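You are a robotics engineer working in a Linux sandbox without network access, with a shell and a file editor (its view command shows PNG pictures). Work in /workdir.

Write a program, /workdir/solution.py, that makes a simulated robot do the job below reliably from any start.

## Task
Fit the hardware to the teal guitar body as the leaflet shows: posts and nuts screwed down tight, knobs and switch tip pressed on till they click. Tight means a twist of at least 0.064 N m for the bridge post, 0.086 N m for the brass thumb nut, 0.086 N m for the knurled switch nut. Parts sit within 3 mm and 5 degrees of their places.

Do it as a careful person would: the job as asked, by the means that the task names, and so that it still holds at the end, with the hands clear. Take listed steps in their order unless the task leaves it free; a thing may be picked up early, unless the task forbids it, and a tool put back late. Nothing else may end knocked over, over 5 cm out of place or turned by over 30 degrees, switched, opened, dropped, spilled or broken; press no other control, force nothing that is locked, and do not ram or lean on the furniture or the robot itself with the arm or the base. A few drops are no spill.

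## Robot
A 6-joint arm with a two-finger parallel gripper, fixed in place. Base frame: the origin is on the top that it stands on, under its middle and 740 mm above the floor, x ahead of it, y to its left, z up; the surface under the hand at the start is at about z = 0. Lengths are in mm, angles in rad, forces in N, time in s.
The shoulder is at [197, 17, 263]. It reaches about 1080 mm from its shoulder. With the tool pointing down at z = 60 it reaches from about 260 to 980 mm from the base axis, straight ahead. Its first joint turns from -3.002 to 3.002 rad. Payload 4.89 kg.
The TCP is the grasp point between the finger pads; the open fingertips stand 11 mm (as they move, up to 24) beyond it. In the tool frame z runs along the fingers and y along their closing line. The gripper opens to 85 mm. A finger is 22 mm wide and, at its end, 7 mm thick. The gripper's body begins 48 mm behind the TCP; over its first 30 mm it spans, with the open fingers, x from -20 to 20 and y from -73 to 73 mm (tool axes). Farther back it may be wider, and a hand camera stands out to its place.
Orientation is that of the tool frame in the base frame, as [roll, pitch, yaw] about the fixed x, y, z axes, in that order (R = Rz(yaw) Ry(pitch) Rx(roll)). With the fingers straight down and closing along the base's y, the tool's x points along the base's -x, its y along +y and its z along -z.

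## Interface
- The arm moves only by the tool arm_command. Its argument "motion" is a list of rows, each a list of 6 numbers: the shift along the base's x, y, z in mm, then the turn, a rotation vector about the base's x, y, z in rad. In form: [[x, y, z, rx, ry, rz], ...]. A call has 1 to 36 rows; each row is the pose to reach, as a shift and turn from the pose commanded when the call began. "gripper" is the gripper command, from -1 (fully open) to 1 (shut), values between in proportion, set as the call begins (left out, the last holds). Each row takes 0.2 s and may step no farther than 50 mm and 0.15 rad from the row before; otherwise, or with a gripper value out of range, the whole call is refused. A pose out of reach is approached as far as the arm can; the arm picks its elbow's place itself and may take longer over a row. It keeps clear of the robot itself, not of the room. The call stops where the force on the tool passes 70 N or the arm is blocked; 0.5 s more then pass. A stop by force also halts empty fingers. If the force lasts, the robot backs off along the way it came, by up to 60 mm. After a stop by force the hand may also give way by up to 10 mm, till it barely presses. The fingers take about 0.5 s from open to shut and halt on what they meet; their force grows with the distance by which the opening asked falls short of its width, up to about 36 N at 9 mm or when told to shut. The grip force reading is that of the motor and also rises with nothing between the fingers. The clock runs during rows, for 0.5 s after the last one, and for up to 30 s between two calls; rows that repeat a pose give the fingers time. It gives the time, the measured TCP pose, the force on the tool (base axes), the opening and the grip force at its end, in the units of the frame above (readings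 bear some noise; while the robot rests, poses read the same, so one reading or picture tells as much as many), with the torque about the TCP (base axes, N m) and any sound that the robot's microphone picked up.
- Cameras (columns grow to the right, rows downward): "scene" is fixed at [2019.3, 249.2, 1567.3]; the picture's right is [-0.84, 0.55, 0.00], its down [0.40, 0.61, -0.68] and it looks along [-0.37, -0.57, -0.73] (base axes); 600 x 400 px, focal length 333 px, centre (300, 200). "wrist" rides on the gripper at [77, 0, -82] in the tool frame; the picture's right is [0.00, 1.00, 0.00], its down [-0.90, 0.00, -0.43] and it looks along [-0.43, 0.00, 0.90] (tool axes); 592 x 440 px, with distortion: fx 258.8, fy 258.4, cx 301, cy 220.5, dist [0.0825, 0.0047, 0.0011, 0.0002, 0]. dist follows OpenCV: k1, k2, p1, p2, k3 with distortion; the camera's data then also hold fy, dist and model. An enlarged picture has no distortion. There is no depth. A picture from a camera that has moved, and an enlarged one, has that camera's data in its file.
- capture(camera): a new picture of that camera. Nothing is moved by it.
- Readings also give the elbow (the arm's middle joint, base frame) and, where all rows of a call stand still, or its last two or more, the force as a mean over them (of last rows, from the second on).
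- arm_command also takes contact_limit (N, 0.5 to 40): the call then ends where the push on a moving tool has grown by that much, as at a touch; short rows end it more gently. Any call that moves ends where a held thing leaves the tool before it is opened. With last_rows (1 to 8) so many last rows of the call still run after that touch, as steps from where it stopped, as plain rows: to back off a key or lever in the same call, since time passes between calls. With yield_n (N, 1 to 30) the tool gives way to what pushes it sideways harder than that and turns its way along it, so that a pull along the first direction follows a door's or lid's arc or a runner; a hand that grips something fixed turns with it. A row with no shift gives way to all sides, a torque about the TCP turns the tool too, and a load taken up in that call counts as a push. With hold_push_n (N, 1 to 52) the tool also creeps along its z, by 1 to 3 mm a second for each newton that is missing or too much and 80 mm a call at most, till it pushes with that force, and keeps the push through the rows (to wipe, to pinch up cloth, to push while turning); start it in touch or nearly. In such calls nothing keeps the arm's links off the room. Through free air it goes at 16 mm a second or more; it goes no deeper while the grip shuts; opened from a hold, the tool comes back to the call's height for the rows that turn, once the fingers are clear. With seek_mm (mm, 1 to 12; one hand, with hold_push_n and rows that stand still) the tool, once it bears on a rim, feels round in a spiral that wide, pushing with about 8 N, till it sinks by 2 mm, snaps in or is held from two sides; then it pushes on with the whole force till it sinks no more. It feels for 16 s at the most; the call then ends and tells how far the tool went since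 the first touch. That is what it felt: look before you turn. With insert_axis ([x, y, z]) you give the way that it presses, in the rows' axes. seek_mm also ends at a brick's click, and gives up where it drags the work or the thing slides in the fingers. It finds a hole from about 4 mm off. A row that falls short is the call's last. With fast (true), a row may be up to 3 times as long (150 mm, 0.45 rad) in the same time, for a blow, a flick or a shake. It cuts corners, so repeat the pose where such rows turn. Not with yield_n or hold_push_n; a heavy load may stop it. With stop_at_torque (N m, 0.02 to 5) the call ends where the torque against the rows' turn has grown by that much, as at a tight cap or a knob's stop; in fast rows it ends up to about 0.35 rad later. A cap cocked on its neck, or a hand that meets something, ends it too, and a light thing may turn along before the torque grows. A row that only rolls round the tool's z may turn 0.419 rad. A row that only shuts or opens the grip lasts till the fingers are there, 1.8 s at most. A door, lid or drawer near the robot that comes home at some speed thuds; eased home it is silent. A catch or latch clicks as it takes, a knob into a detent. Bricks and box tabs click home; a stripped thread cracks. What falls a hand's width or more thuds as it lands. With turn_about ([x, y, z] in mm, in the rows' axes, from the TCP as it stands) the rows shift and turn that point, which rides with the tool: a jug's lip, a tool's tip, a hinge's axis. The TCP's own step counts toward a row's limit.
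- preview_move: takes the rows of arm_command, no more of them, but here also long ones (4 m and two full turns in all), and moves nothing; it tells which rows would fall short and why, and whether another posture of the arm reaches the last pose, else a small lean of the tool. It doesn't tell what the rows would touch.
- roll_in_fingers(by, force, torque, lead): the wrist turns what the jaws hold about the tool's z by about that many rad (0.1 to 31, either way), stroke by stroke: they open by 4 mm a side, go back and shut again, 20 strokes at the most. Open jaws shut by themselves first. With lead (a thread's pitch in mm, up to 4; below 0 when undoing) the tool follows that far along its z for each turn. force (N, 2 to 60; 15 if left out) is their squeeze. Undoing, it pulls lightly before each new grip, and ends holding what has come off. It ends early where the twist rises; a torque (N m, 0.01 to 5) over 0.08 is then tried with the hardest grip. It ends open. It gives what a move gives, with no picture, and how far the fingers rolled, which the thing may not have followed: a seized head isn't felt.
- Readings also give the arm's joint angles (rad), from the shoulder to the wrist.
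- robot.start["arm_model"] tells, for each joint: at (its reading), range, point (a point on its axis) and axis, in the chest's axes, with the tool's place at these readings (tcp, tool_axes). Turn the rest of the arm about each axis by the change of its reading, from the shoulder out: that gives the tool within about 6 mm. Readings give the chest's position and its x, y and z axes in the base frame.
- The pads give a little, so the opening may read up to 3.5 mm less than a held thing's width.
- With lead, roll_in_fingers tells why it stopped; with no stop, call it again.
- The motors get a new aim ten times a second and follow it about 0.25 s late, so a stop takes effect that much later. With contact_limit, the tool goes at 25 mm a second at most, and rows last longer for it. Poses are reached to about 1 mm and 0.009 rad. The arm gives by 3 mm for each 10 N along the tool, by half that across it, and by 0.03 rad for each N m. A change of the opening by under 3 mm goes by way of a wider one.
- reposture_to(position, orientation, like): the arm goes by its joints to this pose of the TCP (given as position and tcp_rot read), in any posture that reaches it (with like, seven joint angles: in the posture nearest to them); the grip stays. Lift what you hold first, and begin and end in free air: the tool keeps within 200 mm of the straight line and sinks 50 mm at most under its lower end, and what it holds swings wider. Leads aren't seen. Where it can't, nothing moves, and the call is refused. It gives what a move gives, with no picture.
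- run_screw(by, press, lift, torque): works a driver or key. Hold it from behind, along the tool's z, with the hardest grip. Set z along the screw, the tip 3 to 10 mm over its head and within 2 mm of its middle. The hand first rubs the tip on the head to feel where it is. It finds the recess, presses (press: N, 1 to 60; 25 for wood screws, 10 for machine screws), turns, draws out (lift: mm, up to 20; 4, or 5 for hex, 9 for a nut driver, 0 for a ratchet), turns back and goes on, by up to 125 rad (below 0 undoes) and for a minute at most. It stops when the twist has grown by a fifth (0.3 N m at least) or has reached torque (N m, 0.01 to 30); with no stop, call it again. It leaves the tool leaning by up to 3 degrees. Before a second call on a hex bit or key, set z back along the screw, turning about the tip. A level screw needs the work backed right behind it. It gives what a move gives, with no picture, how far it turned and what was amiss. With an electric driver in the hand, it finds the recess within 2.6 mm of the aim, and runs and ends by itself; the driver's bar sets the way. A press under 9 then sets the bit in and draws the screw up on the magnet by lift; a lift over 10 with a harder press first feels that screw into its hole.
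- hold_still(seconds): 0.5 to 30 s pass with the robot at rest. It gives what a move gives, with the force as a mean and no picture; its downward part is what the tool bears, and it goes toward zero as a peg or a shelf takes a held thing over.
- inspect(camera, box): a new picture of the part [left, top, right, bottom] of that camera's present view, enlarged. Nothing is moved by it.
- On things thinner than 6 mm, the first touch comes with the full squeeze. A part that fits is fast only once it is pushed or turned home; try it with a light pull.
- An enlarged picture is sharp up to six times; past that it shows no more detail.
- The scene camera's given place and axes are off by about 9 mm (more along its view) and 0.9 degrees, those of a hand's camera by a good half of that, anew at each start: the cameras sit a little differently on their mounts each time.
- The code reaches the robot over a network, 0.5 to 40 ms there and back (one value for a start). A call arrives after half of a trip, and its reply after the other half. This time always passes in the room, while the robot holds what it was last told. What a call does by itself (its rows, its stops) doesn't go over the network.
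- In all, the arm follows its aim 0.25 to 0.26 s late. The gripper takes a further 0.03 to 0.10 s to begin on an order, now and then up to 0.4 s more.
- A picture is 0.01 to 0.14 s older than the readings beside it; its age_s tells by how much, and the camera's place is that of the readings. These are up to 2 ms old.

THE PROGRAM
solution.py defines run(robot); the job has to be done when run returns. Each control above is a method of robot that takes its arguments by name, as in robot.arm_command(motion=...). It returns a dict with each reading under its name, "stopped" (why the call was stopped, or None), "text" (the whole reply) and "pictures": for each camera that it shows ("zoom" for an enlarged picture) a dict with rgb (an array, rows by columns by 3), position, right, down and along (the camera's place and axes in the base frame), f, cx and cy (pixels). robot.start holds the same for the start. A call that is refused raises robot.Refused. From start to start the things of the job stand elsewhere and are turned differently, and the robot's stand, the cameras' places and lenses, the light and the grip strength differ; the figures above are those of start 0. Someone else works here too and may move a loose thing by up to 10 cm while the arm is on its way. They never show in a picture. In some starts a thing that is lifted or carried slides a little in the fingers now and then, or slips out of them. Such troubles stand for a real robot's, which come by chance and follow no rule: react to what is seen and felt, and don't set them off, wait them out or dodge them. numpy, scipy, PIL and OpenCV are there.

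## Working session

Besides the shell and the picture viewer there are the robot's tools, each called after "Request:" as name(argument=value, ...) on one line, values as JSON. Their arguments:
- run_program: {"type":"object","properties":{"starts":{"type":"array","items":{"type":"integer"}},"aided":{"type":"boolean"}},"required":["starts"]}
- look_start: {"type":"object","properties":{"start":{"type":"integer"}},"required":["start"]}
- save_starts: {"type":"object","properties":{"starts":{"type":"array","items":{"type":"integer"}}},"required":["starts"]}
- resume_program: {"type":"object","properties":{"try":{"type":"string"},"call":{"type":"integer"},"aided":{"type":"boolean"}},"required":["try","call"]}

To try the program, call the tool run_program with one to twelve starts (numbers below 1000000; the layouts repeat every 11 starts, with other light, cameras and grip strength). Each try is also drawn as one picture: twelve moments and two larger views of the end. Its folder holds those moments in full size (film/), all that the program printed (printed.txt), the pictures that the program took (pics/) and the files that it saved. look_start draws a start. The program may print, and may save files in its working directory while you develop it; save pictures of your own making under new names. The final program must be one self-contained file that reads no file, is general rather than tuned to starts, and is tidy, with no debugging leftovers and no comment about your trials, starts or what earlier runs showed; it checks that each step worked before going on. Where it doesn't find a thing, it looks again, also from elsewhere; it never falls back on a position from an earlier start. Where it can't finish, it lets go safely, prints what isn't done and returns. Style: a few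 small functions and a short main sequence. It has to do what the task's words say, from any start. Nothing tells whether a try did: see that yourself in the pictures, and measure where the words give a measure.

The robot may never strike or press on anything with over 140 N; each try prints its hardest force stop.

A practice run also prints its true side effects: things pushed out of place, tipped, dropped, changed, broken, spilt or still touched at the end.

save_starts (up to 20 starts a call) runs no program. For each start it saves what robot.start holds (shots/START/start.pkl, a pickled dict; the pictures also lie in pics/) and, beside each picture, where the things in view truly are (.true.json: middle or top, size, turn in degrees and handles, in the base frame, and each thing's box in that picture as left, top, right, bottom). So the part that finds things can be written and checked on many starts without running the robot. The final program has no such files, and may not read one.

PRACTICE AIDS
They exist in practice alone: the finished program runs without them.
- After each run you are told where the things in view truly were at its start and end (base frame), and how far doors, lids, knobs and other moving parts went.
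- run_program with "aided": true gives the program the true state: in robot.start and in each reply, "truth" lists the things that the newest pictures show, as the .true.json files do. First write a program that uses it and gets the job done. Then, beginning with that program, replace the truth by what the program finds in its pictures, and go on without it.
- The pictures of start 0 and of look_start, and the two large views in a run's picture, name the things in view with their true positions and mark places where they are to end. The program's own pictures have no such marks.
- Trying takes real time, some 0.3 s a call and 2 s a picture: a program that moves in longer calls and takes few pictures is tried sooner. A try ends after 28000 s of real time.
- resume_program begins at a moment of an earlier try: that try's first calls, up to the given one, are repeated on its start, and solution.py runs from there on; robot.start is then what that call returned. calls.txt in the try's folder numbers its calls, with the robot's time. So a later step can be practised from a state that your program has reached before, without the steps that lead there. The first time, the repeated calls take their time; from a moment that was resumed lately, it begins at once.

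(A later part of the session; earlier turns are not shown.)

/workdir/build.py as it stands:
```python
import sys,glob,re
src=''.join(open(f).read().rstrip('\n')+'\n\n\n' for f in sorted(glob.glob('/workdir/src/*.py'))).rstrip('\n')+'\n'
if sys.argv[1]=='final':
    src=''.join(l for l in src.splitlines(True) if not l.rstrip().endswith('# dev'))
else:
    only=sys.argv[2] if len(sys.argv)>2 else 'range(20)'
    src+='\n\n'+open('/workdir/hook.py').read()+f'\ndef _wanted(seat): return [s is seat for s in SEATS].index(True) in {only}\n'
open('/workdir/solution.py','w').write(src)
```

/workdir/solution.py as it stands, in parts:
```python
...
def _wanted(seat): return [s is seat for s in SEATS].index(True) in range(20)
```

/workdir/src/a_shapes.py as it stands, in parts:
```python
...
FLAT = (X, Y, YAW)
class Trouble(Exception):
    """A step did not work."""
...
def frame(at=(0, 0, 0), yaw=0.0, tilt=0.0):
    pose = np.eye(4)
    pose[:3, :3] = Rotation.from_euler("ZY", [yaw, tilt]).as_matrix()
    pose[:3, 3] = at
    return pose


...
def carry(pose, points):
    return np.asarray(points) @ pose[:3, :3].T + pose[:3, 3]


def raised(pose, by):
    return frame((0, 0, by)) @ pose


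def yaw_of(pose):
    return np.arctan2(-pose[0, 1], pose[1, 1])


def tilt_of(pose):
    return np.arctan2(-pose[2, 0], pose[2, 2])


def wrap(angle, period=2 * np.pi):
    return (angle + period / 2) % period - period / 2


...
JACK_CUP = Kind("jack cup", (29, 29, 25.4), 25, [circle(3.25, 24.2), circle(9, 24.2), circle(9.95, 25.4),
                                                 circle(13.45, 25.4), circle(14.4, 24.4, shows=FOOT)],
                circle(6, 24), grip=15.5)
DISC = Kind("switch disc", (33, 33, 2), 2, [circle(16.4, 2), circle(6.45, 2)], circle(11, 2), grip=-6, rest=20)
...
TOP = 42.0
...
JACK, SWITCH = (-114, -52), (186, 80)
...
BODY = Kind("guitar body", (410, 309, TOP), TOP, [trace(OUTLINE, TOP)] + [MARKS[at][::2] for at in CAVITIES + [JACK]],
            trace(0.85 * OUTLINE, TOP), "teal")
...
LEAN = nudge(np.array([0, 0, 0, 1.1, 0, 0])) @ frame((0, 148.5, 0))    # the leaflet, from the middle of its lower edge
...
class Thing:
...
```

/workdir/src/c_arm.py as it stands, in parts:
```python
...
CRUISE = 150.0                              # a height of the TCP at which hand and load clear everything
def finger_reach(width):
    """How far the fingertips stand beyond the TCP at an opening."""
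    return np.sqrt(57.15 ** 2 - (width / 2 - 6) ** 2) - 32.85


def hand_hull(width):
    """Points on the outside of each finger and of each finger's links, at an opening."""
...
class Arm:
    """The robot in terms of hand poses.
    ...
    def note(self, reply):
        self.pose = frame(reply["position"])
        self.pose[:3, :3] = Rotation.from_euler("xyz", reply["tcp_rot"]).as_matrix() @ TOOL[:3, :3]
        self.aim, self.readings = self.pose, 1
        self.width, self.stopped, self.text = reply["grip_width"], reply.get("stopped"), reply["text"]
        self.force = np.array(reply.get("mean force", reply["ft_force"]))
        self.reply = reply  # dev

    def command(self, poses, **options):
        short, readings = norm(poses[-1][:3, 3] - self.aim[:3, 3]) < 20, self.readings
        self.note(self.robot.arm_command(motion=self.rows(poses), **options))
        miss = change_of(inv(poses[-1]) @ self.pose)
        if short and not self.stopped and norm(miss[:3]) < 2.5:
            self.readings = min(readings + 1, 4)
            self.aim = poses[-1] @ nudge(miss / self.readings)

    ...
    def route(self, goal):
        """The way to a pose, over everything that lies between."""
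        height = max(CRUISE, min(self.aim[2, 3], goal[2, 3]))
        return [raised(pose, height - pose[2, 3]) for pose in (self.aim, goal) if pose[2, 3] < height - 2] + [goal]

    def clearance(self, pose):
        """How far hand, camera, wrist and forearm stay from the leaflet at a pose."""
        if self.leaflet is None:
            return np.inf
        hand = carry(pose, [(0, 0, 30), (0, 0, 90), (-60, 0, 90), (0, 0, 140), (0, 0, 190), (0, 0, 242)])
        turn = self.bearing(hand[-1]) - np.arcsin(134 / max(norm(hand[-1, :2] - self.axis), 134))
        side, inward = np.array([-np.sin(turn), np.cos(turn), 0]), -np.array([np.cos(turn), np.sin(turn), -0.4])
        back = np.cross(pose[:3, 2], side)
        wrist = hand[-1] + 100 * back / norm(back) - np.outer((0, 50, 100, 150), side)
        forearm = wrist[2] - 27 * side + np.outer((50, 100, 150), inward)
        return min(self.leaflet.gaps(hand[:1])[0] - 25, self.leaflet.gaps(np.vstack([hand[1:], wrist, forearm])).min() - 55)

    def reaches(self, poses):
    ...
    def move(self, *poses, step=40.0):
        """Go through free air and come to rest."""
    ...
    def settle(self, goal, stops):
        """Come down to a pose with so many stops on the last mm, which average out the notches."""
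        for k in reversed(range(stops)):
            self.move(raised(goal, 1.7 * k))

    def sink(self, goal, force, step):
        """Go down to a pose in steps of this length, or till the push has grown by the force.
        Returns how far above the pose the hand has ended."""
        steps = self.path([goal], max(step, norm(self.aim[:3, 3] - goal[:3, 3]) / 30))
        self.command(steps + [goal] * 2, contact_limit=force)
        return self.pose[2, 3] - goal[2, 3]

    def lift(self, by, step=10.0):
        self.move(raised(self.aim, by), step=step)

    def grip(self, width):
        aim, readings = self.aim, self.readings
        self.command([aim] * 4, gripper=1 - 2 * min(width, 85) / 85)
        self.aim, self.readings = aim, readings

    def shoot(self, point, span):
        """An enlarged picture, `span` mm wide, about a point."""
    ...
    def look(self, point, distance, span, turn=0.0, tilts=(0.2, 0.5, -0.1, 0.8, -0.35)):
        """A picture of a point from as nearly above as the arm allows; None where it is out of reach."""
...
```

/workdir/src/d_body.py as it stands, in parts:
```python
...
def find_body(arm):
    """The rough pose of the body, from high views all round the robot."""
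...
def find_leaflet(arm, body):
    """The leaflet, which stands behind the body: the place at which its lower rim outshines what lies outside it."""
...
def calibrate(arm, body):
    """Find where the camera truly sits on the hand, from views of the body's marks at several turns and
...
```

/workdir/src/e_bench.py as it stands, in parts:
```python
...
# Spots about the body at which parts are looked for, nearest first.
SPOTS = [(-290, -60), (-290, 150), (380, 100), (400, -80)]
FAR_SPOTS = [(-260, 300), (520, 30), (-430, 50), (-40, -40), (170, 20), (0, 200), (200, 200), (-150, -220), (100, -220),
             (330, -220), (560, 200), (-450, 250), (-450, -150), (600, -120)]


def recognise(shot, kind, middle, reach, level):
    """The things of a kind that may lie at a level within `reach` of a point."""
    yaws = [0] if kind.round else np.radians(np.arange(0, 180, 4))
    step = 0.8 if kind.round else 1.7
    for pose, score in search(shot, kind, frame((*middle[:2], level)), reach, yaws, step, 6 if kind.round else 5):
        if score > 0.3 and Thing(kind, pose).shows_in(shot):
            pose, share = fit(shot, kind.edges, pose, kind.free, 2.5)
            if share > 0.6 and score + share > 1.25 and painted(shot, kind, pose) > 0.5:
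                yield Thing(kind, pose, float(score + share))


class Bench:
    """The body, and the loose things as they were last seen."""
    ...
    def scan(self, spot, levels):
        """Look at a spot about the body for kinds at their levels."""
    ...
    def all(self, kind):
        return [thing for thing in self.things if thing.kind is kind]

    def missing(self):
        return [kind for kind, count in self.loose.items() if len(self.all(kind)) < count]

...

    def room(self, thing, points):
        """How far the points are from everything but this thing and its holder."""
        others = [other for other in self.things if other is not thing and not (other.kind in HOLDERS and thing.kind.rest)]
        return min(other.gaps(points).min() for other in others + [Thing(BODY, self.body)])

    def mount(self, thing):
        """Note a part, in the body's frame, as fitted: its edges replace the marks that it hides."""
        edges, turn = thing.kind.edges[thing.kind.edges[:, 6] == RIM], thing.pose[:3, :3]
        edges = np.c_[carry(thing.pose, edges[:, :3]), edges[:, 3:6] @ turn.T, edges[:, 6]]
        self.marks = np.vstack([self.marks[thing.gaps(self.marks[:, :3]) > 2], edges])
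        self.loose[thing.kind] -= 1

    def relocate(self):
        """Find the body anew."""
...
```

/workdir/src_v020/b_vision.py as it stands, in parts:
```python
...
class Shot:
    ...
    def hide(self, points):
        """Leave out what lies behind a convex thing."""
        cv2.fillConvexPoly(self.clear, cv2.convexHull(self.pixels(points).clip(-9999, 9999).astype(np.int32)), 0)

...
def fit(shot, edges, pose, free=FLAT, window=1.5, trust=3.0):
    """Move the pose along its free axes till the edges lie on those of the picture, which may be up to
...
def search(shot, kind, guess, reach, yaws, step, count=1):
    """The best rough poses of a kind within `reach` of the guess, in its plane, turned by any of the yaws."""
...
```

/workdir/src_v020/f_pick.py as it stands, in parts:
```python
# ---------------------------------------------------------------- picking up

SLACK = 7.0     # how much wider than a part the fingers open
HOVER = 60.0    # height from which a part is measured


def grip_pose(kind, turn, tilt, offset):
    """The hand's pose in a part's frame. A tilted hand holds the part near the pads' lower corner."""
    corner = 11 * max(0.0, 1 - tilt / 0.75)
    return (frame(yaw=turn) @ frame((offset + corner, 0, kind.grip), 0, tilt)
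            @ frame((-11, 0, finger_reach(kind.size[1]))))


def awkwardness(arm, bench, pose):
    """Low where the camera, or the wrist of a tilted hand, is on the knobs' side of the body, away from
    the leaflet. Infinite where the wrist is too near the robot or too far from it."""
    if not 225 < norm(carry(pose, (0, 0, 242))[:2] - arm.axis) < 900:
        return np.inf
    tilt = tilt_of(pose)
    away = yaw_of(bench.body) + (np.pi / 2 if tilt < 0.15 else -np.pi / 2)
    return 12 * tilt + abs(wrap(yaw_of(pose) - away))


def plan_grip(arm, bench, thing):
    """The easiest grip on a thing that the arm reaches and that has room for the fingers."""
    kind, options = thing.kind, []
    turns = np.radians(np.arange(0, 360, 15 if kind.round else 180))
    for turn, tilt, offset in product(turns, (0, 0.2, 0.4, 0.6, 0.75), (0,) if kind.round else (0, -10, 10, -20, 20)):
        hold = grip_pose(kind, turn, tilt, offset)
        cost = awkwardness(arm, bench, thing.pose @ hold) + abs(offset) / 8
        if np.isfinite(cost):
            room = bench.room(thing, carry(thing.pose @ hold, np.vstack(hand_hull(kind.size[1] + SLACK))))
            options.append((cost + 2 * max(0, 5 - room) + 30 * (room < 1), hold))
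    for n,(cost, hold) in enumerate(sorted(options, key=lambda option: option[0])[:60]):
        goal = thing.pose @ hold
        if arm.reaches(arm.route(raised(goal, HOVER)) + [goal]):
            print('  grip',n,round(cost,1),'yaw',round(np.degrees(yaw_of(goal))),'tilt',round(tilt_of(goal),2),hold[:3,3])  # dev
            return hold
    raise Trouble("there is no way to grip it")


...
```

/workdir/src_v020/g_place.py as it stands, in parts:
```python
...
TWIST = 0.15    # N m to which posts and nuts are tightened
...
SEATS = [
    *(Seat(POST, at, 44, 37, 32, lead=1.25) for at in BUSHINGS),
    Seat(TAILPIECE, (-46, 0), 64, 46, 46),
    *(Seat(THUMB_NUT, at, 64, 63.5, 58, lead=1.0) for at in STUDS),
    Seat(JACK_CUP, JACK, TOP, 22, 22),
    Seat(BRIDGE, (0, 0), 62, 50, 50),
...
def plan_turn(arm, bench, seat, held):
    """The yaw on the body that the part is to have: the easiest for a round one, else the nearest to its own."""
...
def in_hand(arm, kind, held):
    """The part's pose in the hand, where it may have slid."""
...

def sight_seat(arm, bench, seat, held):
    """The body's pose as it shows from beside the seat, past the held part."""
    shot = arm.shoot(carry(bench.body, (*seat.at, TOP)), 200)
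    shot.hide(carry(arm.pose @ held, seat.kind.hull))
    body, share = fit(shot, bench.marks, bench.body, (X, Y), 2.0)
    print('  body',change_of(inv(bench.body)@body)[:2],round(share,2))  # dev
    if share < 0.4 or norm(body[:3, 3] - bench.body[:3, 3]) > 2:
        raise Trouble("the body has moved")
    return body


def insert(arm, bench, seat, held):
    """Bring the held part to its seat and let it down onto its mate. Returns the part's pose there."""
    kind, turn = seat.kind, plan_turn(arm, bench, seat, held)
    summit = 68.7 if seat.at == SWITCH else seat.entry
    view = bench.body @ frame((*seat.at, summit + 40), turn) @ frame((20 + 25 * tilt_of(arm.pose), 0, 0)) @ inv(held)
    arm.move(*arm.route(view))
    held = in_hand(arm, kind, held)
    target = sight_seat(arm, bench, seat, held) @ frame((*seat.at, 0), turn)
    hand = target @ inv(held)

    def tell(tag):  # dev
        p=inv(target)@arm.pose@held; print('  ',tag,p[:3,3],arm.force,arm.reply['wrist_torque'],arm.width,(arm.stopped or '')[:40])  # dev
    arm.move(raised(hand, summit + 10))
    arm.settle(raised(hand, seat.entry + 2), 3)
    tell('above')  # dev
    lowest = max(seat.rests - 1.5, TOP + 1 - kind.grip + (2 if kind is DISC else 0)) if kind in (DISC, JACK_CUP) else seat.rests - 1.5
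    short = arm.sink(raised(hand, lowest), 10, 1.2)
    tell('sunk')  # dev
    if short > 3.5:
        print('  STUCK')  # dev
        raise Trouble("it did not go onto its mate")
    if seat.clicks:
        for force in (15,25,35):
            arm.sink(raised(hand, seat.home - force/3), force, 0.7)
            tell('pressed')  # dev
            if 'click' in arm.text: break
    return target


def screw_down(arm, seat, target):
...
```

```bash
cd /workdir && python - <<'E'
def sub(f,a,b,n=1):
    s=open(f).read(); assert s.count(a)>=1,(f,a); open(f,'w').write(s.replace(a,b) if n==0 else s.replace(a,b,n))
A,B,C,D,E_,F,G=['src/'+x for x in('a_shapes.py','b_vision.py','c_arm.py','d_body.py','e_bench.py','f_pick.py','g_place.py')]
sub(C,'forearm])).min() - 55)','forearm])).min() - 50)')
sub(C,'''    def lift(self, by, step=10.0):''','''    def creep(self, goal, within):
        """Edge toward a nearby pose till the hand is that close to it."""
        for _ in range(4):
            if norm(self.pose[:3, 3] - goal[:3, 3]) > within:
                self.move(goal)

    def feel(self, force):
        """Feel round for the way down, then push with the force."""
        self.command([self.aim] * 4, hold_push_n=force, seek_mm=3, insert_axis=[0, 0, -1])

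    def lift(self, by, step=10.0):''')
s=open(E_).read()
i=s.index('SPOTS = '); j=s.index('def recognise')
s=s[:i]+'''SPOTS = [(-290, -60), (-290, 150), (380, 100), (400, -80)]
SPARE_SPOTS = [(-160, 160), (-60, -40), (170, -20), (80, 130), (480, -30), (-400, 110), (-390, -90), (-180, -130), (290, -130)]


'''+s[j:]
i=s.index('    def missing('); j=s.index('    def room(')
s=s[:i]+'''    def find(self, kind):
        """A loose thing of a kind. Where none is known, all of them are looked for anew."""
        if not self.all(kind):
            self.things = []
            levels = [(other, other.rest) for other in +self.loose]
            for spot in SPOTS:
                self.scan(spot, levels)
            for spot in SPARE_SPOTS:
                if not self.all(kind):
                    self.scan(spot, levels + [(kind, 0)] * (kind.rest > 0))
            print('survey',[(t.kind.name,t.pose[:3,3].round(1).tolist(),round(t.merit,2)) for t in self.things])  # dev
            print('  missing',[k.name for k,c in self.loose.items() if len(self.all(k))<c])  # dev
        if not self.all(kind):
            raise Trouble("it was not found")
        return self.all(kind)[0]

'''+s[j:]
s=s.replace("for other in others + [Thing(BODY, self.body)])","for other in others + [Thing(BODY, self.body), self.arm.leaflet])")
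open(E_,'w').write(s)

open(F,'w').write('''# ---------------------------------------------------------------- picking up

SLACK = 7.0     # how much wider than a part the fingers open
HOVER = 60.0    # height from which a part is measured
CORNER = {0: 11, 0.2: 5, 0.4: 3.2, 0.6: 2.2, 0.75: 0}   # tilts of the hand, and how far from the pads' lowest end it holds


def grip_pose(kind, turn=0.0, tilt=0, offset=0.0):
    """The hand's pose in a part's frame."""
    return (frame(yaw=turn) @ frame((offset + CORNER[tilt], 0, kind.grip), 0, tilt)
            @ frame((-11, 0, finger_reach(kind.size[1]))))


def awkwardness(arm, bench, pose):
    """Low where the camera, or the wrist of a tilted hand, is on the knobs' side of the body, away from
    the leaflet. Infinite where the wrist is too near the leaflet or the robot, or too far from the robot."""
    if not 225 < norm(carry(pose, (0, 0, 242))[:2] - arm.axis) < 900 or arm.clearance(pose) < 0:
        return np.inf
    tilt = tilt_of(pose)
    away = yaw_of(bench.body) + (np.pi / 2 if tilt < 0.15 else -np.pi / 2)
    return 12 * tilt + abs(wrap(yaw_of(pose) - away))


def plan_grip(arm, bench, thing):
    """The easiest grip on a thing that the arm reaches and that has room for the fingers."""
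    kind, options = thing.kind, []
    turns = np.radians(np.arange(0, 360, 15 if kind.round else 180))
    for turn, tilt, offset in product(turns, CORNER, (0,) if kind.round else (0, -10, 10, -20, 20)):
        hold = grip_pose(kind, turn, tilt, offset)
        cost = awkwardness(arm, bench, thing.pose @ hold) + abs(offset) / 8
        if np.isfinite(cost):
            room = bench.room(thing, carry(thing.pose @ hold, np.vstack(hand_hull(kind.size[1] + SLACK))))
            options.append((cost + 2 * max(0, 5 - room) + 30 * (room < 1), hold))
    for n,(cost, hold) in enumerate(sorted(options, key=lambda option: option[0])):
        goal = thing.pose @ hold
        if arm.reaches(arm.route(raised(goal, HOVER)) + [goal]):
            print('  grip',n,round(cost,1),'yaw',round(np.degrees(yaw_of(goal))),'tilt',round(tilt_of(goal),2),hold[:3,3],'clear',round(arm.clearance(goal)))  # dev
            return hold
    raise Trouble("there is no way to grip it")


def measure(arm, kind, guess, reach):
    """The pose of a part that lies near the guess, from a close picture."""
    shot = arm.shoot(carry(guess, (0, 0, kind.face)), 1.35 * kind.size[0] + 2.5 * reach + 5)
    yaws = [0] if kind.round else np.radians(np.arange(-10, 11, 2))
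    rough, _ = search(shot, kind, guess, reach, yaws, 0.3 if kind.round else 0.7)[0]
    pose, share = fit(shot, kind.edges, rough, kind.free)
    d=inv(guess)@pose; print('  measure',shot.idx,d[:3,3],round(np.degrees(yaw_of(d)),2),round(share,2))  # dev
    if share < 0.5:
        raise Trouble("it is not where it was expected")
    return pose


def take(arm, thing, hold):
    """Close the fingers on a thing. Returns its pose in the hand."""
    kind = thing.kind
    arm.grip(kind.size[1] + SLACK)
    arm.move(*arm.route(raised(thing.pose @ hold, HOVER)))
    thing.pose = measure(arm, kind, thing.pose, 12)
    goal = thing.pose @ hold
    arm.settle(raised(goal, kind.size[2] - kind.grip + 5), 2)
    if arm.sink(goal, 8, 4) > 2.5:
        raise Trouble("the fingers met something on their way down")
    arm.creep(goal, 0.9)
    measure(arm, kind, thing.pose, 2)
    arm.grip(0)
    print('  width',arm.width,arm.force,arm.pose[:3,3]-goal[:3,3])  # dev
    if not -4 < arm.width - kind.size[1] < 1.5:
        raise Trouble("the fingers did not close on it")
    return inv(arm.pose) @ measure(arm, kind, frame(thing.pose[:3, 3], yaw_of(arm.pose)), 3)


def put_back(arm, thing, held):
    """Set a held thing down where it was taken."""
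    goal = frame(thing.pose[:3, 3], yaw_of(arm.pose @ held) if thing.kind.round else yaw_of(thing.pose)) @ inv(held)
    arm.move(*arm.route(raised(goal, 30)))
    arm.sink(goal, 6, 2)
''')

s=open(G).read()
i=s.index('def sight_seat(')
s=s[:i]+'''def sight_seat(arm, bench, seat, held):
    """Note the body's pose as it shows from beside the seat, past the held part. Returns whether it showed."""
    shot = arm.shoot(carry(bench.body, (*seat.at, TOP)), 200)
    shot.hide(carry(arm.pose @ held, seat.kind.hull))
    body, share = max((fit(shot, bench.marks, bench.body, FLAT, window) for window in (1.5, 5)), key=lambda found: found[1])
    d=inv(bench.body@frame((*seat.at,0)))@body@frame((*seat.at,0)); print('  body',shot.idx,d[:2,3],round(np.degrees(yaw_of(d)),2),round(share,2),body[:2,3],round(np.degrees(yaw_of(body)),2))  # dev
    if share > 0.45:
        bench.body = body
    return share > 0.45


def insert(arm, bench, seat, held):
    """Bring the held part to its seat and let it down onto its mate. Returns the seat's pose."""
    kind, summit = seat.kind, 68.7 if seat.at == SWITCH else seat.entry
    lowest = max(seat.rests - 1.5, TOP + 1 - kind.grip + (2 if kind is DISC else 0)) if kind in (DISC, JACK_CUP) else seat.rests - 1.5

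    def tell(tag):  # dev
        p=inv(target)@arm.pose@held; print('  ',tag,p[:3,3],round(np.degrees(yaw_of(p)),2),arm.force,arm.reply['wrist_torque'],arm.width,(arm.stopped or '')[:40])  # dev
    for _ in range(3):
        turn = plan_turn(arm, bench, seat, held)
        view = bench.body @ frame((*seat.at, summit + 40), turn) @ frame((20 + 25 * tilt_of(arm.pose), 0, 0)) @ inv(held)
        arm.move(*arm.route(view))
        held = in_hand(arm, kind, held)
        if not sight_seat(arm, bench, seat, held):
            bench.relocate()
            continue
        target = bench.body @ frame((*seat.at, 0), turn)
        hand = target @ inv(held)
        arm.move(raised(hand, summit + 10))
        arm.settle(raised(hand, seat.entry + 2), 3)
        tell('above')  # dev
        short = arm.sink(raised(hand, lowest), 10, 1.2)
        tell('sunk')  # dev
        if short > 3.5:
            print('  STUCK')  # dev
            arm.shoot(carry(arm.pose@held,(0,0,0)),1.35*kind.size[0]+15)  # dev
            arm.feel(12)
            tell('felt')  # dev
            short = arm.pose[2, 3] - raised(hand, lowest)[2, 3]
        if short < 3.5:
            break
        arm.lift(summit + 10 - (arm.pose @ held)[2, 3], 3)
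    else:
        raise Trouble("it did not go onto its mate")
    if seat.clicks:
        for force in (15,25):
            arm.sink(raised(hand, seat.home - force/3), force, 0.7)
            tell('pressed')  # dev
            if 'click' in arm.text: break
    return target


def screw_down(arm, bench, seat):
    """Turn a part that sits on its thread till it is tight."""
    kind = seat.kind
    if tilt_of(arm.pose) > 0.05:
        arm.grip(kind.size[1] + SLACK)
        arm.lift(40)
        turn = plan_turn(arm, bench, seat, inv(grip_pose(kind)))
        take(arm, Thing(kind, bench.body @ frame((*seat.at, seat.rests), turn)), grip_pose(kind))
    for _ in range(6):
        arm.note(arm.robot.roll_in_fingers(by=20, force=20, torque=TWIST, lead=seat.lead))
        print('  rolled',arm.reply['fingers rolled'],(inv(bench.body@frame((*seat.at,0)))@arm.pose)[:3,3]-grip_pose(kind)[:3,3],arm.stopped)  # dev
        if arm.stopped and "twist" in arm.stopped:
            return
    raise Trouble("it did not get tight")


def check(arm, bench, seat, target):
    """Look whether the part is home. Returns its pose in the body's frame."""
    home = raised(target, seat.home)
    arm.lift(45, 12)
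    arm.shoot(carry(home,(0,0,0)),170)  # dev
    pose = measure(arm, seat.kind, home, 4)
    if norm(pose[:3, 3] - home[:3, 3]) > 2.2 or abs(yaw_of(inv(home) @ pose)) > 0.05:
        raise Trouble("it is not home")
    return frame((*seat.at, seat.home)) if seat.kind.round else inv(bench.body) @ pose


def install(arm, bench, seat):
    kind = seat.kind
    thing = bench.find(kind)
    held = take(arm, thing, plan_grip(arm, bench, thing))
    bench.things.remove(thing)
    try:
        arm.lift(30)
        target = insert(arm, bench, seat, held)
    except Trouble as trouble:
        print('  TROUBLE while holding:',trouble,arm.width,arm.pose[:3,3])  # dev
        arm.shoot(carry(arm.pose@held,(0,0,0)),1.35*kind.size[0]+35)  # dev
        arm.shoot(carry(arm.pose,(0,0,-100)),2000)  # dev
        arm.grip(0)
        if arm.width > kind.size[1] - 4:
            put_back(arm, thing, held)
        raise
    if seat.lead:
        screw_down(arm, bench, seat)
    else:
        arm.grip(kind.size[1] + SLACK)
    bench.mount(Thing(kind, check(arm, bench, seat, target)))


def run(robot):
    arm = Arm(robot)
    body = find_body(arm)
    arm.leaflet = find_leaflet(arm, body)
    print('leaflet',(inv(body)@arm.leaflet.pose@inv(LEAN))[:2,3],round(np.degrees(yaw_of(inv(body)@arm.leaflet.pose@inv(LEAN)))),arm.leaflet.merit)  # dev
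    bench = Bench(arm, calibrate(arm, body), [seat.kind for seat in SEATS])
    print('body',bench.body[:3,3],np.degrees(yaw_of(bench.body)))  # dev
    _leaflet(arm,bench)  # dev
    for seat in SEATS:
        if not _wanted(seat): continue  # dev
        for _ in range(2):
            print(seat.kind.name, seat.at, arm.reply['clock'])  # dev
            try:
                install(arm, bench, seat)
                break
            except Trouble as trouble:
                print("TROUBLE", trouble)
                arm.shoot(carry(arm.pose,(0,0,-30)),150)  # dev
                arm.grip(max(arm.width, seat.kind.size[1]) + SLACK)
                arm.lift(max(20, CRUISE - arm.pose[2, 3]))
                arm.shoot(carry(arm.pose,(0,0,-100)),250)  # dev
                bench.things = []
    arm.look(carry(bench.body,(40,-20,TOP)),330,420,1.5)  # dev
'''
open(G,'w').write(s)
h=open('hook.py').read()
h+='''_CMD=[]
_command=Arm.command
def _command2(self,poses,**o):
    aim=self.aim.copy(); _command(self,poses,**o)
    _CMD.append(dict(aim=aim,goal=poses[-1].copy(),pose=self.pose.copy(),stopped=self.stopped,opt=o,clock=self.reply['clock'],width=self.width,force=self.force,joints=self.reply['joint angles'],elbow=self.reply['elbow']))
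Arm.command=_command2
_run2=run
def run(robot):
    try: _run2(robot)
    finally: _pk.dump(_CMD,open('cmd.pkl','wb'))
def _leaflet(arm,bench):
    if arm.look(carry(bench.body,(40,0,0)),400,2000,-2.0,(0.3,0.1)) is None: arm.look(carry(bench.body,(40,0,0)),400,2000)
    for p in ((-100,-70,0),(100,-70,0),(-100,70,0),(100,70,0)): arm.shoot(carry(arm.leaflet.pose,p),260)
'''
open('hook.py','w').write(h)
E
python build.py dev && python -c "import ast;ast.parse(open('solution.py').read())" && python -m pyflakes solution.py 2>&1 | head; sed -n '/^class Bench/,$p' src/e_bench.py | head -30
```

```text
python3.13: No module named pyflakes
class Bench:
    """The body, and the loose things as they were last seen."""

    def __init__(self, arm, body, kinds):
        self.arm, self.body = arm, body
        self.loose = Counter(kinds + HOLDERS)
        self.things = []
        self.marks = np.vstack(list(MARKS.values()))

    def scan(self, spot, levels):
        """Look at a spot about the body for kinds at their levels."""
        point = carry(self.body, (*spot, 10))
        shot = self.arm.look(point, 330, 390)
        if shot is None:
            return
        seen = self.things + [thing for kind, level in levels for thing in recognise(shot, kind, point, 220, level)]
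        self.things = []
        for thing in sorted(seen, key=lambda thing: -thing.merit):
            if len(self.all(thing.kind)) < self.loose[thing.kind] and not any(map(thing.overlaps, self.things)):
                self.things.append(thing)

    def all(self, kind):
        return [thing for thing in self.things if thing.kind is kind]

    def find(self, kind):
        """A loose thing of a kind. Where none is known, all of them are looked for anew."""
        if not self.all(kind):
            self.things = []
            levels = [(other, other.rest) for other in +self.loose]
            for spot in SPOTS:
```

```bash
cd /workdir && cat >> hook.py <<'E'
_install=install
def install(*a):
    try: return _install(*a)
    except Trouble: raise
    except Exception:
        import traceback; print(traceback.format_exc()); raise Trouble('EXCEPTION')
E
python build.py dev && python -c "
import solution"
```

```text
(no output)
```

Request:
run_program(starts=[110,111,112,113,114,115,116,117,118,119,120], aided=true)

```text
start 110: the program ran to its end; ended at 1802 s after 738 calls; force stops 0; side effects: none; picture: runs/021_start110/film.png
truly, at the start (base frame, mm): black pickup middle [426.0, -169.0, 11.0], turned 95.0 degrees; wide pickup ring middle [313.0, -147.0, 4.0], turned 88.0 degrees; slim white pickup middle [452.0, -58.0, 11.0], turned 97.0 degrees; silver pickup middle [425.0, 6.0, 11.0], turned 87.0 degrees; saddle bridge middle [423.0, -689.0, 6.0], turned 98.0 degrees; tailpiece middle [397.0, -754.0, 6.0], turned 71.0 degrees
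truly, at the end (base frame, mm): black pickup middle [311.0, -318.0, 43.0], turned 90.0 degrees; wide pickup ring middle [311.0, -318.0, 46.0], turned 90.0 degrees; slim white pickup middle [311.0, -373.0, 43.0], turned 90.0 degrees; slim pickup ring middle [310.0, -374.0, 46.0], turned 90.0 degrees; silver pickup middle [310.0, -428.0, 43.0], turned 90.0 degrees; wide pickup ring middle [310.0, -427.0, 46.0], turned 90.0 degrees; saddle bridge middle [310.0, -479.0, 56.0], turned 90.0 degrees; tailpiece middle [311.0, -524.0, 52.0], turned 90.0 degrees; bridge post middle [347.0, -478.0, 47.0], turned 99.0 degrees; brass thumb nut middle [351.0, -524.0, 63.0], turned 81.0 degrees; control knob middle [428.0, -513.0, 54.0], turned 88.0 degrees; control knob middle [392.0, -413.0, 53.0], turned 105.0 degrees; control knob middle [416.0, -460.0, 53.0], turned 47.0 degrees; control knob middle [414.0, -564.0, 53.0], turned -15.0 degrees; teal guitar body middle [312.0, -427.0, 35.0], turned 90.0 degrees; leaflet middle [19.0, -475.0, 133.0], turned 74.0 degrees
 [ 0.29 -0.21 45.15] -0.07 [ 1.03  3.96 12.41] [0.09, -0.05, -0.01] 23.4 
   pressed [ 0.06 -0.27 39.35] 0.16 [ 0.54  5.27 17.57] [0.13, -0.01, 0.03] 22.8 
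  measure 182 [ 0.29 -0.25  0.  ] -0.0 0.84
control knob (65, -82) 1760.2
  grip 0 0.0 yaw 180 tilt -0.0 [ 0.    0.   27.98] clear 85
  measure 183 [0.39 0.36 0.  ] -0.0 0.92
  measure 184 [-0.01 -0.17  0.  ] -0.0 0.84
  width 23.5 [0.27 0.16 0.8 ] [ 0.15 -0.32  0.42]
  measure 185 [-0.11  0.13  0.  ] 0.0 0.81
  in hand [  0.09  -0.09 -28.4 ] [ 0.06  0.03  0.   -0.   -0.   -0.  ] 0.9 23.5
  body 187 [-0.02  0.12] 0.3 0.63 [ 310.27 -477.96] 89.74
   above [-0.29  0.01 58.75] 0.15 [-0.05 -0.22 -0.26] [-0.02, -0.03, 0.0] 23.5 
   sunk [-0.05  0.35 48.15] -0.37 [-1.17  2.41  1.25] [0.07, 0.03, -0.04] 23.5 
   >> 1793.4 heard: snap
   pressed [ 0.35 -0.15 45.15] -0.37 [-2.9   5.71 11.74] [0.11, 0.09, 0.04] 23.5 
   pressed [-1.3   0.   39.05] 0.26 [-2.61  8.72 17.45] [0.18, 0.09, -0.01] 22.9 
  measure 189 [ 0.24 -0.2   0.  ] 0.0 0.84

............................................................................................................................................................................................................................................................................................................................................................................................................................................................................................................................................................................................................................................................................................................................................................................................................................................................................................................................................................................................................................................................................................................................................................................................................................................................................................................................................................................................................................................................................................................................................................

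start 111: the program ran to its end; ended at 1743 s after 804 calls; force stops 5, the hardest at 70 N; side effects: none; picture: runs/021_start111/film.png
truly, at the start (base frame, mm): black pickup middle [450.0, -164.0, 11.0], turned 98.0 degrees; wide pickup ring middle [279.0, -172.0, 4.0], turned 76.0 degrees; slim white pickup middle [455.0, -116.0, 11.0], turned 88.0 degrees; slim pickup ring middle [309.0, -81.0, 4.0], turned 92.0 degrees; silver pickup middle [438.0, 11.0, 11.0], turned 108.0 degrees; wide pickup ring middle [292.0, 0.0, 4.0], turned 121.0 degrees; saddle bridge middle [389.0, -696.0, 6.0], turned 111.0 degrees; tailpiece middle [404.0, -746.0, 6.0], turned 93.0 degrees; jack cup middle [398.0, -826.0, 13.0], turned 67.0 degrees; bridge post middle [126.0, -752.0, 19.0], turned 66.0 degrees; brass thumb nut middle [113.0, -792.0, 21.0], turned 70.0 degrees; brass thumb nut middle [99.0, -832.0, 21.0], turned 71.0 degrees; control knob middle [261.0, -702.0, 8.0], turned 54.0 degrees; control knob middle [208.0, -673.0, 8.0], turned 117.0 degrees; control knob middle [326.0, -791.0, 8.0], turned 107.0 degrees; leaflet middle [17.0, -484.0, 133.0], turned 97.0 degrees
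truly, at the end (base frame, mm): black pickup middle [312.0, -316.0, 43.0], turned 89.0 degrees; wide pickup ring middle [311.0, -426.0, 46.0], turned 90.0 degrees; slim white pickup middle [311.0, -371.0, 43.0], turned 89.0 degrees; slim pickup ring middle [312.0, -371.0, 46.0], turned 89.0 degrees; silver pickup middle [311.0, -426.0, 43.0], turned 89.0 degrees; wide pickup ring middle [313.0, -316.0, 46.0], turned 89.0 degrees; saddle bridge middle [310.0, -476.0, 56.0], turned 89.0 degrees; tailpiece middle [309.0, -522.0, 52.0], turned 89.0 degrees; jack cup middle [361.0, -591.0, 35.0], turned 66.0 degrees; bridge post middle [347.0, -476.0, 47.0], turned 66.0 degrees; control knob middle [413.0, -563.0, 53.0], turned 54.0 degrees; control knob middle [393.0, -412.0, 54.0], turned 115.0 degrees; control knob middle [416.0, -459.0, 53.0], turned 105.0 degrees; control knob middle [428.0, -511.0, 53.0], turned 75.0 degrees; teal guitar body middle [313.0, -425.0, 35.0], turned 89.0 degrees; leaflet middle [17.0, -483.0, 133.0], turned 97.0 degrees
  in hand [ -0.11   0.26 -28.  ] [ 0.04  0.04  0.   -0.    0.    0.  ] 0.93 24.2
  body 197 [0.   0.01] 0.01 0.73 [ 310.35 -476.27] 89.45
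   >> 1725.4 stops so far: 5, the hardest at 70 N
   >> 1726.7 stops so far: 5, the hardest at 70 N
   >> 1728.1 stops so far: 5, the hardest at 70 N
   >> 1729.4 stops so far: 5, the hardest at 70 N
   above [-0.35 -0.92 58.24] 0.04 [-0.26 -0.15 -0.12] [0.01, -0.05, -0.03] 24.2 
   >> 1732.3 stops so far: 5, the hardest at 70 N
   sunk [ 0.   -0.26 46.65] 0.04 [ 0.03 -0.16  0.19] [0.0, 0.01, 0.01] 24.2 
   >> 1735.2 heard: snap
   >> 1735.2 stops so far: 5, the hardest at 70 N
   pressed [ 0.1   0.09 45.45] 0.04 [-1.83  3.31 13.34] [0.17, 0.02, -0.05] 24.2 
   >> 1738.8 stops so far: 5, the hardest at 70 N
   pressed [-0.4   0.24 40.75] 0.04 [-3.23  6.72 25.03] [0.18, 0.02, 0.01] 24.2 
   >> 1741.1 heard: pop
   >> 1741.1 stops so far: 5, the hardest at 70 N
   >> 1743.1 stops so far: 5, the hardest at 70 N
  measure 199 [0.91 0.18 0.  ] 0.0 0.62

............................................................................................................................................................................................................................................................................................................................................................................................................................................................................................................................................................................................................................................................................................................................................................................................................................................................................................................................................................................................................................................................................................................................................................................................................................................................................................................................................................................................................................................................................................................................................................

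start 112: the program ran to its end; ended at 1871 s after 862 calls; force stops 0; side effects: none; picture: runs/021_start112/film.png
truly, at the start (base frame, mm): black pickup middle [435.0, -162.0, 11.0], turned 91.0 degrees; wide pickup ring middle [287.0, -148.0, 4.0], turned 95.0 degrees; slim white pickup middle [436.0, -97.0, 11.0], turned 78.0 degrees; slim pickup ring middle [301.0, -68.0, 4.0], turned 110.0 degrees; silver pickup middle [450.0, -10.0, 11.0], turned 107.0 degrees; wide pickup ring middle [326.0, 19.0, 4.0], turned 107.0 degrees; saddle bridge middle [422.0, -677.0, 6.0], turned 72.0 degrees; tailpiece middle [394.0, -755.0, 6.0], turned 70.0 degrees; jack cup middle [426.0, -851.0, 13.0], turned 68.0 degrees; switch disc middle [165.0, -112.0, 21.0], turned 76.0 degrees; bridge post middle [106.0, -748.0, 19.0], turned 110.0 degrees; bridge post middle [91.0, -708.0, 19.0], turned 110.0 degrees; brass thumb nut middle [121.0, -787.0, 21.0], turned 110.0 degrees; brass thumb nut middle [135.0, -826.0, 21.0], turned 110.0 degrees; control knob middle [246.0, -690.0, 8.0], turned 103.0 degrees; control knob middle [300.0, -675.0, 8.0], turned 62.0 degrees
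truly, at the end (base frame, mm): black pickup middle [311.0, -318.0, 43.0], turned 90.0 degrees; wide pickup ring middle [310.0, -427.0, 46.0], turned 90.0 degrees; slim white pickup middle [311.0, -372.0, 43.0], turned 90.0 degrees; slim pickup ring middle [312.0, -372.0, 46.0], turned 90.0 degrees; silver pickup middle [311.0, -428.0, 43.0], turned 90.0 degrees; wide pickup ring middle [326.0, 19.0, 4.0], turned 107.0 degrees; saddle bridge middle [310.0, -477.0, 56.0], turned 90.0 degrees; tailpiece middle [310.0, -524.0, 52.0], turned 90.0 degrees; jack cup middle [361.0, -592.0, 35.0], turned -115.0 degrees; switch disc middle [166.0, -112.0, 21.0], turned 76.0 degrees; bridge post middle [347.0, -477.0, 47.0], turned 110.0 degrees; brass thumb nut middle [351.0, -523.0, 63.0], turned 91.0 degrees; control knob middle [428.0, -512.0, 54.0], turned 103.0 degrees; control knob middle [414.0, -564.0, 53.0], turned 63.0 degrees; control knob middle [416.0, -459.0, 53.0], turned 51.0 degrees; control knob middle [393.0, -413.0, 53.0], turned 119.0 degrees
 0.04, 0.02] 24.0 
   pressed [-0.44  0.03 42.47] 0.19 [-3.65  3.97 25.87] [0.08, 0.07, 0.06] 23.6 
   >> 1830.5 heard: pop
  measure 205 [-0.34  0.01  0.  ] 0.0 0.82
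control knob (65, -82) 1832.5
  grip 0 0.0 yaw 180 tilt -0.0 [ 0.    0.   27.98] clear 207
  measure 206 [ 0.1  -0.53  0.  ] -0.0 0.86
  measure 207 [-0.14 -0.02  0.  ] -0.0 0.76
  width 23.9 [ 0.16  0.14 -0.02] [-0.31 -0.61  0.22]
  measure 208 [0.39 0.99 0.  ] -0.0 0.7
  in hand [ -0.11   0.33 -28.2 ] [-0.06  0.08  0.    0.    0.   -0.  ] 0.71 23.9
  body 210 [ 0.23 -0.08] 0.31 0.66 [ 310.59 -477.4 ] 89.84
   above [ 0.56  0.04 57.87] 0.28 [ 0.16 -0.2  -0.36] [0.01, 0.02, 0.01] 23.9 
   sunk [-0.14  0.64 45.87] 0.28 [-0.16  0.11 -0.24] [-0.01, 0.03, 0.01] 23.9 
   >> 1863.0 heard: snap
   pressed [ 0.36  0.2  44.67] -0.24 [0.1 0.3 0.5] [-0.04, 0.0, 0.0] 23.9 stopped in row 11: the force on the tool
   pressed [ 0.36  0.14 44.67] -0.24 [-3.23  5.58 21.28] [0.15, 0.07, 0.0] 23.9 
  measure 212 [0.37 0.31 0.  ] 0.0 0.83

............................................................................................................................................................................................................................................................................................................................................................................................................................................................................................................................................................................................................................................................................................................................................................................................................................................................................................................................................................................................................................................................................................................................................................................................................................................................................................................................................................................................................................................................................................................................................................

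start 113: the program ran to its end; ended at 1852 s after 767 calls; force stops 1, the hardest at 70 N; side effects: none; picture: runs/021_start113/film.png
truly, at the start (base frame, mm): black pickup middle [424.0, -172.0, 11.0], turned 107.0 degrees; wide pickup ring middle [323.0, -150.0, 3.0], turned 93.0 degrees; slim white pickup middle [408.0, -83.0, 11.0], turned 82.0 degrees; slim pickup ring middle [308.0, -68.0, 3.0], turned 101.0 degrees; silver pickup middle [427.0, 7.0, 11.0], turned 67.0 degrees; wide pickup ring middle [314.0, 8.0, 3.0], turned 77.0 degrees; saddle bridge middle [402.0, -674.0, 6.0], turned 105.0 degrees; tailpiece middle [393.0, -736.0, 6.0], turned 79.0 degrees; jack cup middle [471.0, -790.0, 12.0], turned 102.0 degrees; switch disc middle [210.0, -118.0, 21.0], turned 117.0 degrees; control knob middle [248.0, -688.0, 8.0], turned 66.0 degrees; knurled switch nut middle [188.0, -75.0, 16.0], turned 117.0 degrees; switch tip middle [169.0, -38.0, 21.0], turned 117.0 degrees; teal guitar body middle [312.0, -429.0, 34.0], turned 90.0 degrees; switch parts holder middle [191.0, -80.0, 12.0], turned 117.0 degrees
truly, at the end (base frame, mm): black pickup middle [311.0, -316.0, 43.0], turned 89.0 degrees; wide pickup ring middle [311.0, -316.0, 45.0], turned 89.0 degrees; slim white pickup middle [311.0, -371.0, 43.0], turned 90.0 degrees; slim pickup ring middle [310.0, -371.0, 45.0], turned 89.0 degrees; silver pickup middle [310.0, -426.0, 43.0], turned 90.0 degrees; wide pickup ring middle [311.0, -427.0, 45.0], turned 89.0 degrees; saddle bridge middle [310.0, -476.0, 56.0], turned 89.0 degrees; tailpiece middle [309.0, -521.0, 52.0], turned 90.0 degrees; jack cup middle [360.0, -591.0, 34.0], turned 101.0 degrees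; bridge post middle [347.0, -476.0, 47.0], turned 114.0 degrees; brass thumb nut middle [351.0, -522.0, 63.0], turned 90.0 degrees; control knob middle [428.0, -511.0, 53.0], turned 72.0 degrees; control knob middle [392.0, -412.0, 53.0], turned 120.0 degrees; control knob middle [416.0, -459.0, 53.0], turned 74.0 degrees; control knob middle [413.0, -563.0, 53.0], turned 83.0 degrees; teal guitar body middle [312.0, -425.0, 34.0], turned 89.0 degrees
4   0.15 -28.2 ] [ 0.2   0.16  0.    0.    0.   -0.  ] 0.77 23.9
  body 195 [ 0.28 -0.38] -0.12 0.58 [ 310.46 -476.42] 89.79
   >> 1834.9 stops so far: 1, the hardest at 70 N
   >> 1836.2 stops so far: 1, the hardest at 70 N
   >> 1837.6 stops so far: 1, the hardest at 70 N
   >> 1838.9 stops so far: 1, the hardest at 70 N
   above [-0.18  0.34 58.53] 0.09 [ 0.07 -0.12  0.05] [0.02, -0.03, 0.02] 23.9 
   >> 1841.8 stops so far: 1, the hardest at 70 N
   sunk [ 0.02  0.25 47.13] 0.09 [ 0.05  0.09 -0.09] [0.01, -0.02, -0.01] 23.9 
   >> 1844.1 heard: snap
   >> 1844.1 stops so far: 1, the hardest at 70 N
   pressed [ 0.22  0.35 45.33] 0.09 [0.2 1.  0.9] [0.0, -0.02, -0.01] 23.9 stopped in row 9: the force on the tool 
   >> 1847.6 stops so far: 1, the hardest at 70 N
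   pressed [-0.06  0.15 43.53] 0.09 [-4.09  7.18 18.71] [0.15, 0.05, -0.02] 23.9 
   >> 1850.0 stops so far: 1, the hardest at 70 N
   >> 1851.9 stops so far: 1, the hardest at 70 N
  measure 197 [0.28 0.28 0.  ] 0.0 0.75

............................................................................................................................................................................................................................................................................................................................................................................................................................................................................................................................................................................................................................................................................................................................................................................................................................................................................................................................................................................................................................................................................................................................................................................................................................................................................................................................................................................................................................................................................................................................................................

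start 114: the program ran to its end; ended at 2054 s after 962 calls; force stops 1, the hardest at 70 N; side effects: none; picture: runs/021_start114/film.png
truly, at the start (base frame, mm): black pickup middle [199.0, 404.0, 11.0], turned -172.0 degrees; wide pickup ring middle [226.0, 281.0, 4.0], turned -179.0 degrees; slim white pickup middle [130.0, 392.0, 11.0], turned -169.0 degrees; slim pickup ring middle [119.0, 288.0, 4.0], turned 178.0 degrees; silver pickup middle [50.0, 389.0, 11.0], turned -163.0 degrees; wide pickup ring middle [42.0, 267.0, 4.0], turned -176.0 degrees; saddle bridge middle [744.0, 350.0, 6.0], turned -180.0 degrees; tailpiece middle [806.0, 346.0, 6.0], turned 168.0 degrees; brass thumb nut middle [772.0, 61.0, 21.0], turned -177.0 degrees; control knob middle [727.0, 270.0, 8.0], turned -174.0 degrees; control knob middle [749.0, 157.0, 8.0], turned -153.0 degrees; control knob middle [808.0, 196.0, 8.0], turned 162.0 degrees; control knob middle [870.0, 208.0, 8.0], turned 173.0 degrees; teal guitar body middle [479.0, 262.0, 35.0], turned 180.0 degrees; leaflet middle [392.0, -20.0, 133.0], turned 180.0 degrees; switch parts holder middle [139.0, 153.0, 12.0], turned -175.0 degrees
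truly, at the end (base frame, mm): black pickup middle [369.0, 261.0, 43.0], turned 179.0 degrees; wide pickup ring middle [368.0, 261.0, 46.0], turned 179.0 degrees; slim white pickup middle [424.0, 260.0, 43.0], turned 180.0 degrees; slim pickup ring middle [424.0, 260.0, 46.0], turned 179.0 degrees; silver pickup middle [478.0, 260.0, 43.0], turned 180.0 degrees; wide pickup ring middle [477.0, 261.0, 46.0], turned 179.0 degrees; saddle bridge middle [528.0, 261.0, 50.0], turned 180.0 degrees; tailpiece middle [575.0, 259.0, 52.0], turned 179.0 degrees; jack cup middle [643.0, 311.0, 35.0], turned 144.0 degrees; switch disc middle [342.0, 181.0, 43.0], turned 96.0 degrees; brass thumb nut middle [575.0, 300.0, 69.0], turned -149.0 degrees; control knob middle [563.0, 377.0, 53.0], turned 162.0 degrees; control knob middle [464.0, 342.0, 53.0], turned -154.0 degrees; control knob middle [511.0, 366.0, 53.0], turned 165.0 degrees; control knob middle [615.0, 363.0, 53.0], turned 167.0 degrees; teal guitar body middle [477.0, 262.0, 35.0], turned 180.0 degrees
dest at 70 N
  in hand [  0.05   0.32 -28.7 ] [ 0.13  0.06  0.   -0.    0.   -0.  ] 0.9 23.8
  body 228 [0.06 0.14] -0.22 0.51 [528.76 259.34] 179.39
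   >> 2036.1 stops so far: 1, the hardest at 70 N
   >> 2037.4 stops so far: 1, the hardest at 70 N
   >> 2038.7 stops so far: 1, the hardest at 70 N
   >> 2040.0 stops so far: 1, the hardest at 70 N
   above [-0.57 -0.51 58.43] -0.07 [-0.09  0.61 -0.15] [-0.01, -0.03, 0.02] 23.8 
   >> 2043.0 stops so far: 1, the hardest at 70 N
   sunk [-0.14 -0.45 46.24] -0.07 [ 2.38 -1.43  0.97] [-0.04, -0.06, -0.01] 23.8 
   >> 2045.9 heard: snap
   >> 2045.9 stops so far: 1, the hardest at 70 N
   pressed [ 0.06 -0.35 45.24] -0.07 [-1.03 -4.07 13.51] [-0.02, 0.03, 0.0] 23.8 
   >> 2049.4 stops so far: 1, the hardest at 70 N
   pressed [-0.93 -0.1  38.44] -0.07 [ 0.09 -1.74 18.4 ] [-0.01, 0.06, 0.05] 23.8 
   >> 2051.4 stops so far: 1, the hardest at 70 N
   >> 2053.3 stops so far: 1, the hardest at 70 N
  measure 230 [ 0.4  -0.27  0.  ] -0.0 0.76

............................................................................................................................................................................................................................................................................................................................................................................................................................................................................................................................................................................................................................................................................................................................................................................................................................................................................................................................................................................................................................................................................................................................................................................................................................................................................................................................................................................................................................................................................................................................................................

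start 115: the program ran to its end; ended at 2019 s after 931 calls; force stops 1, the hardest at 70 N; side effects: none; picture: runs/021_start115/film.png
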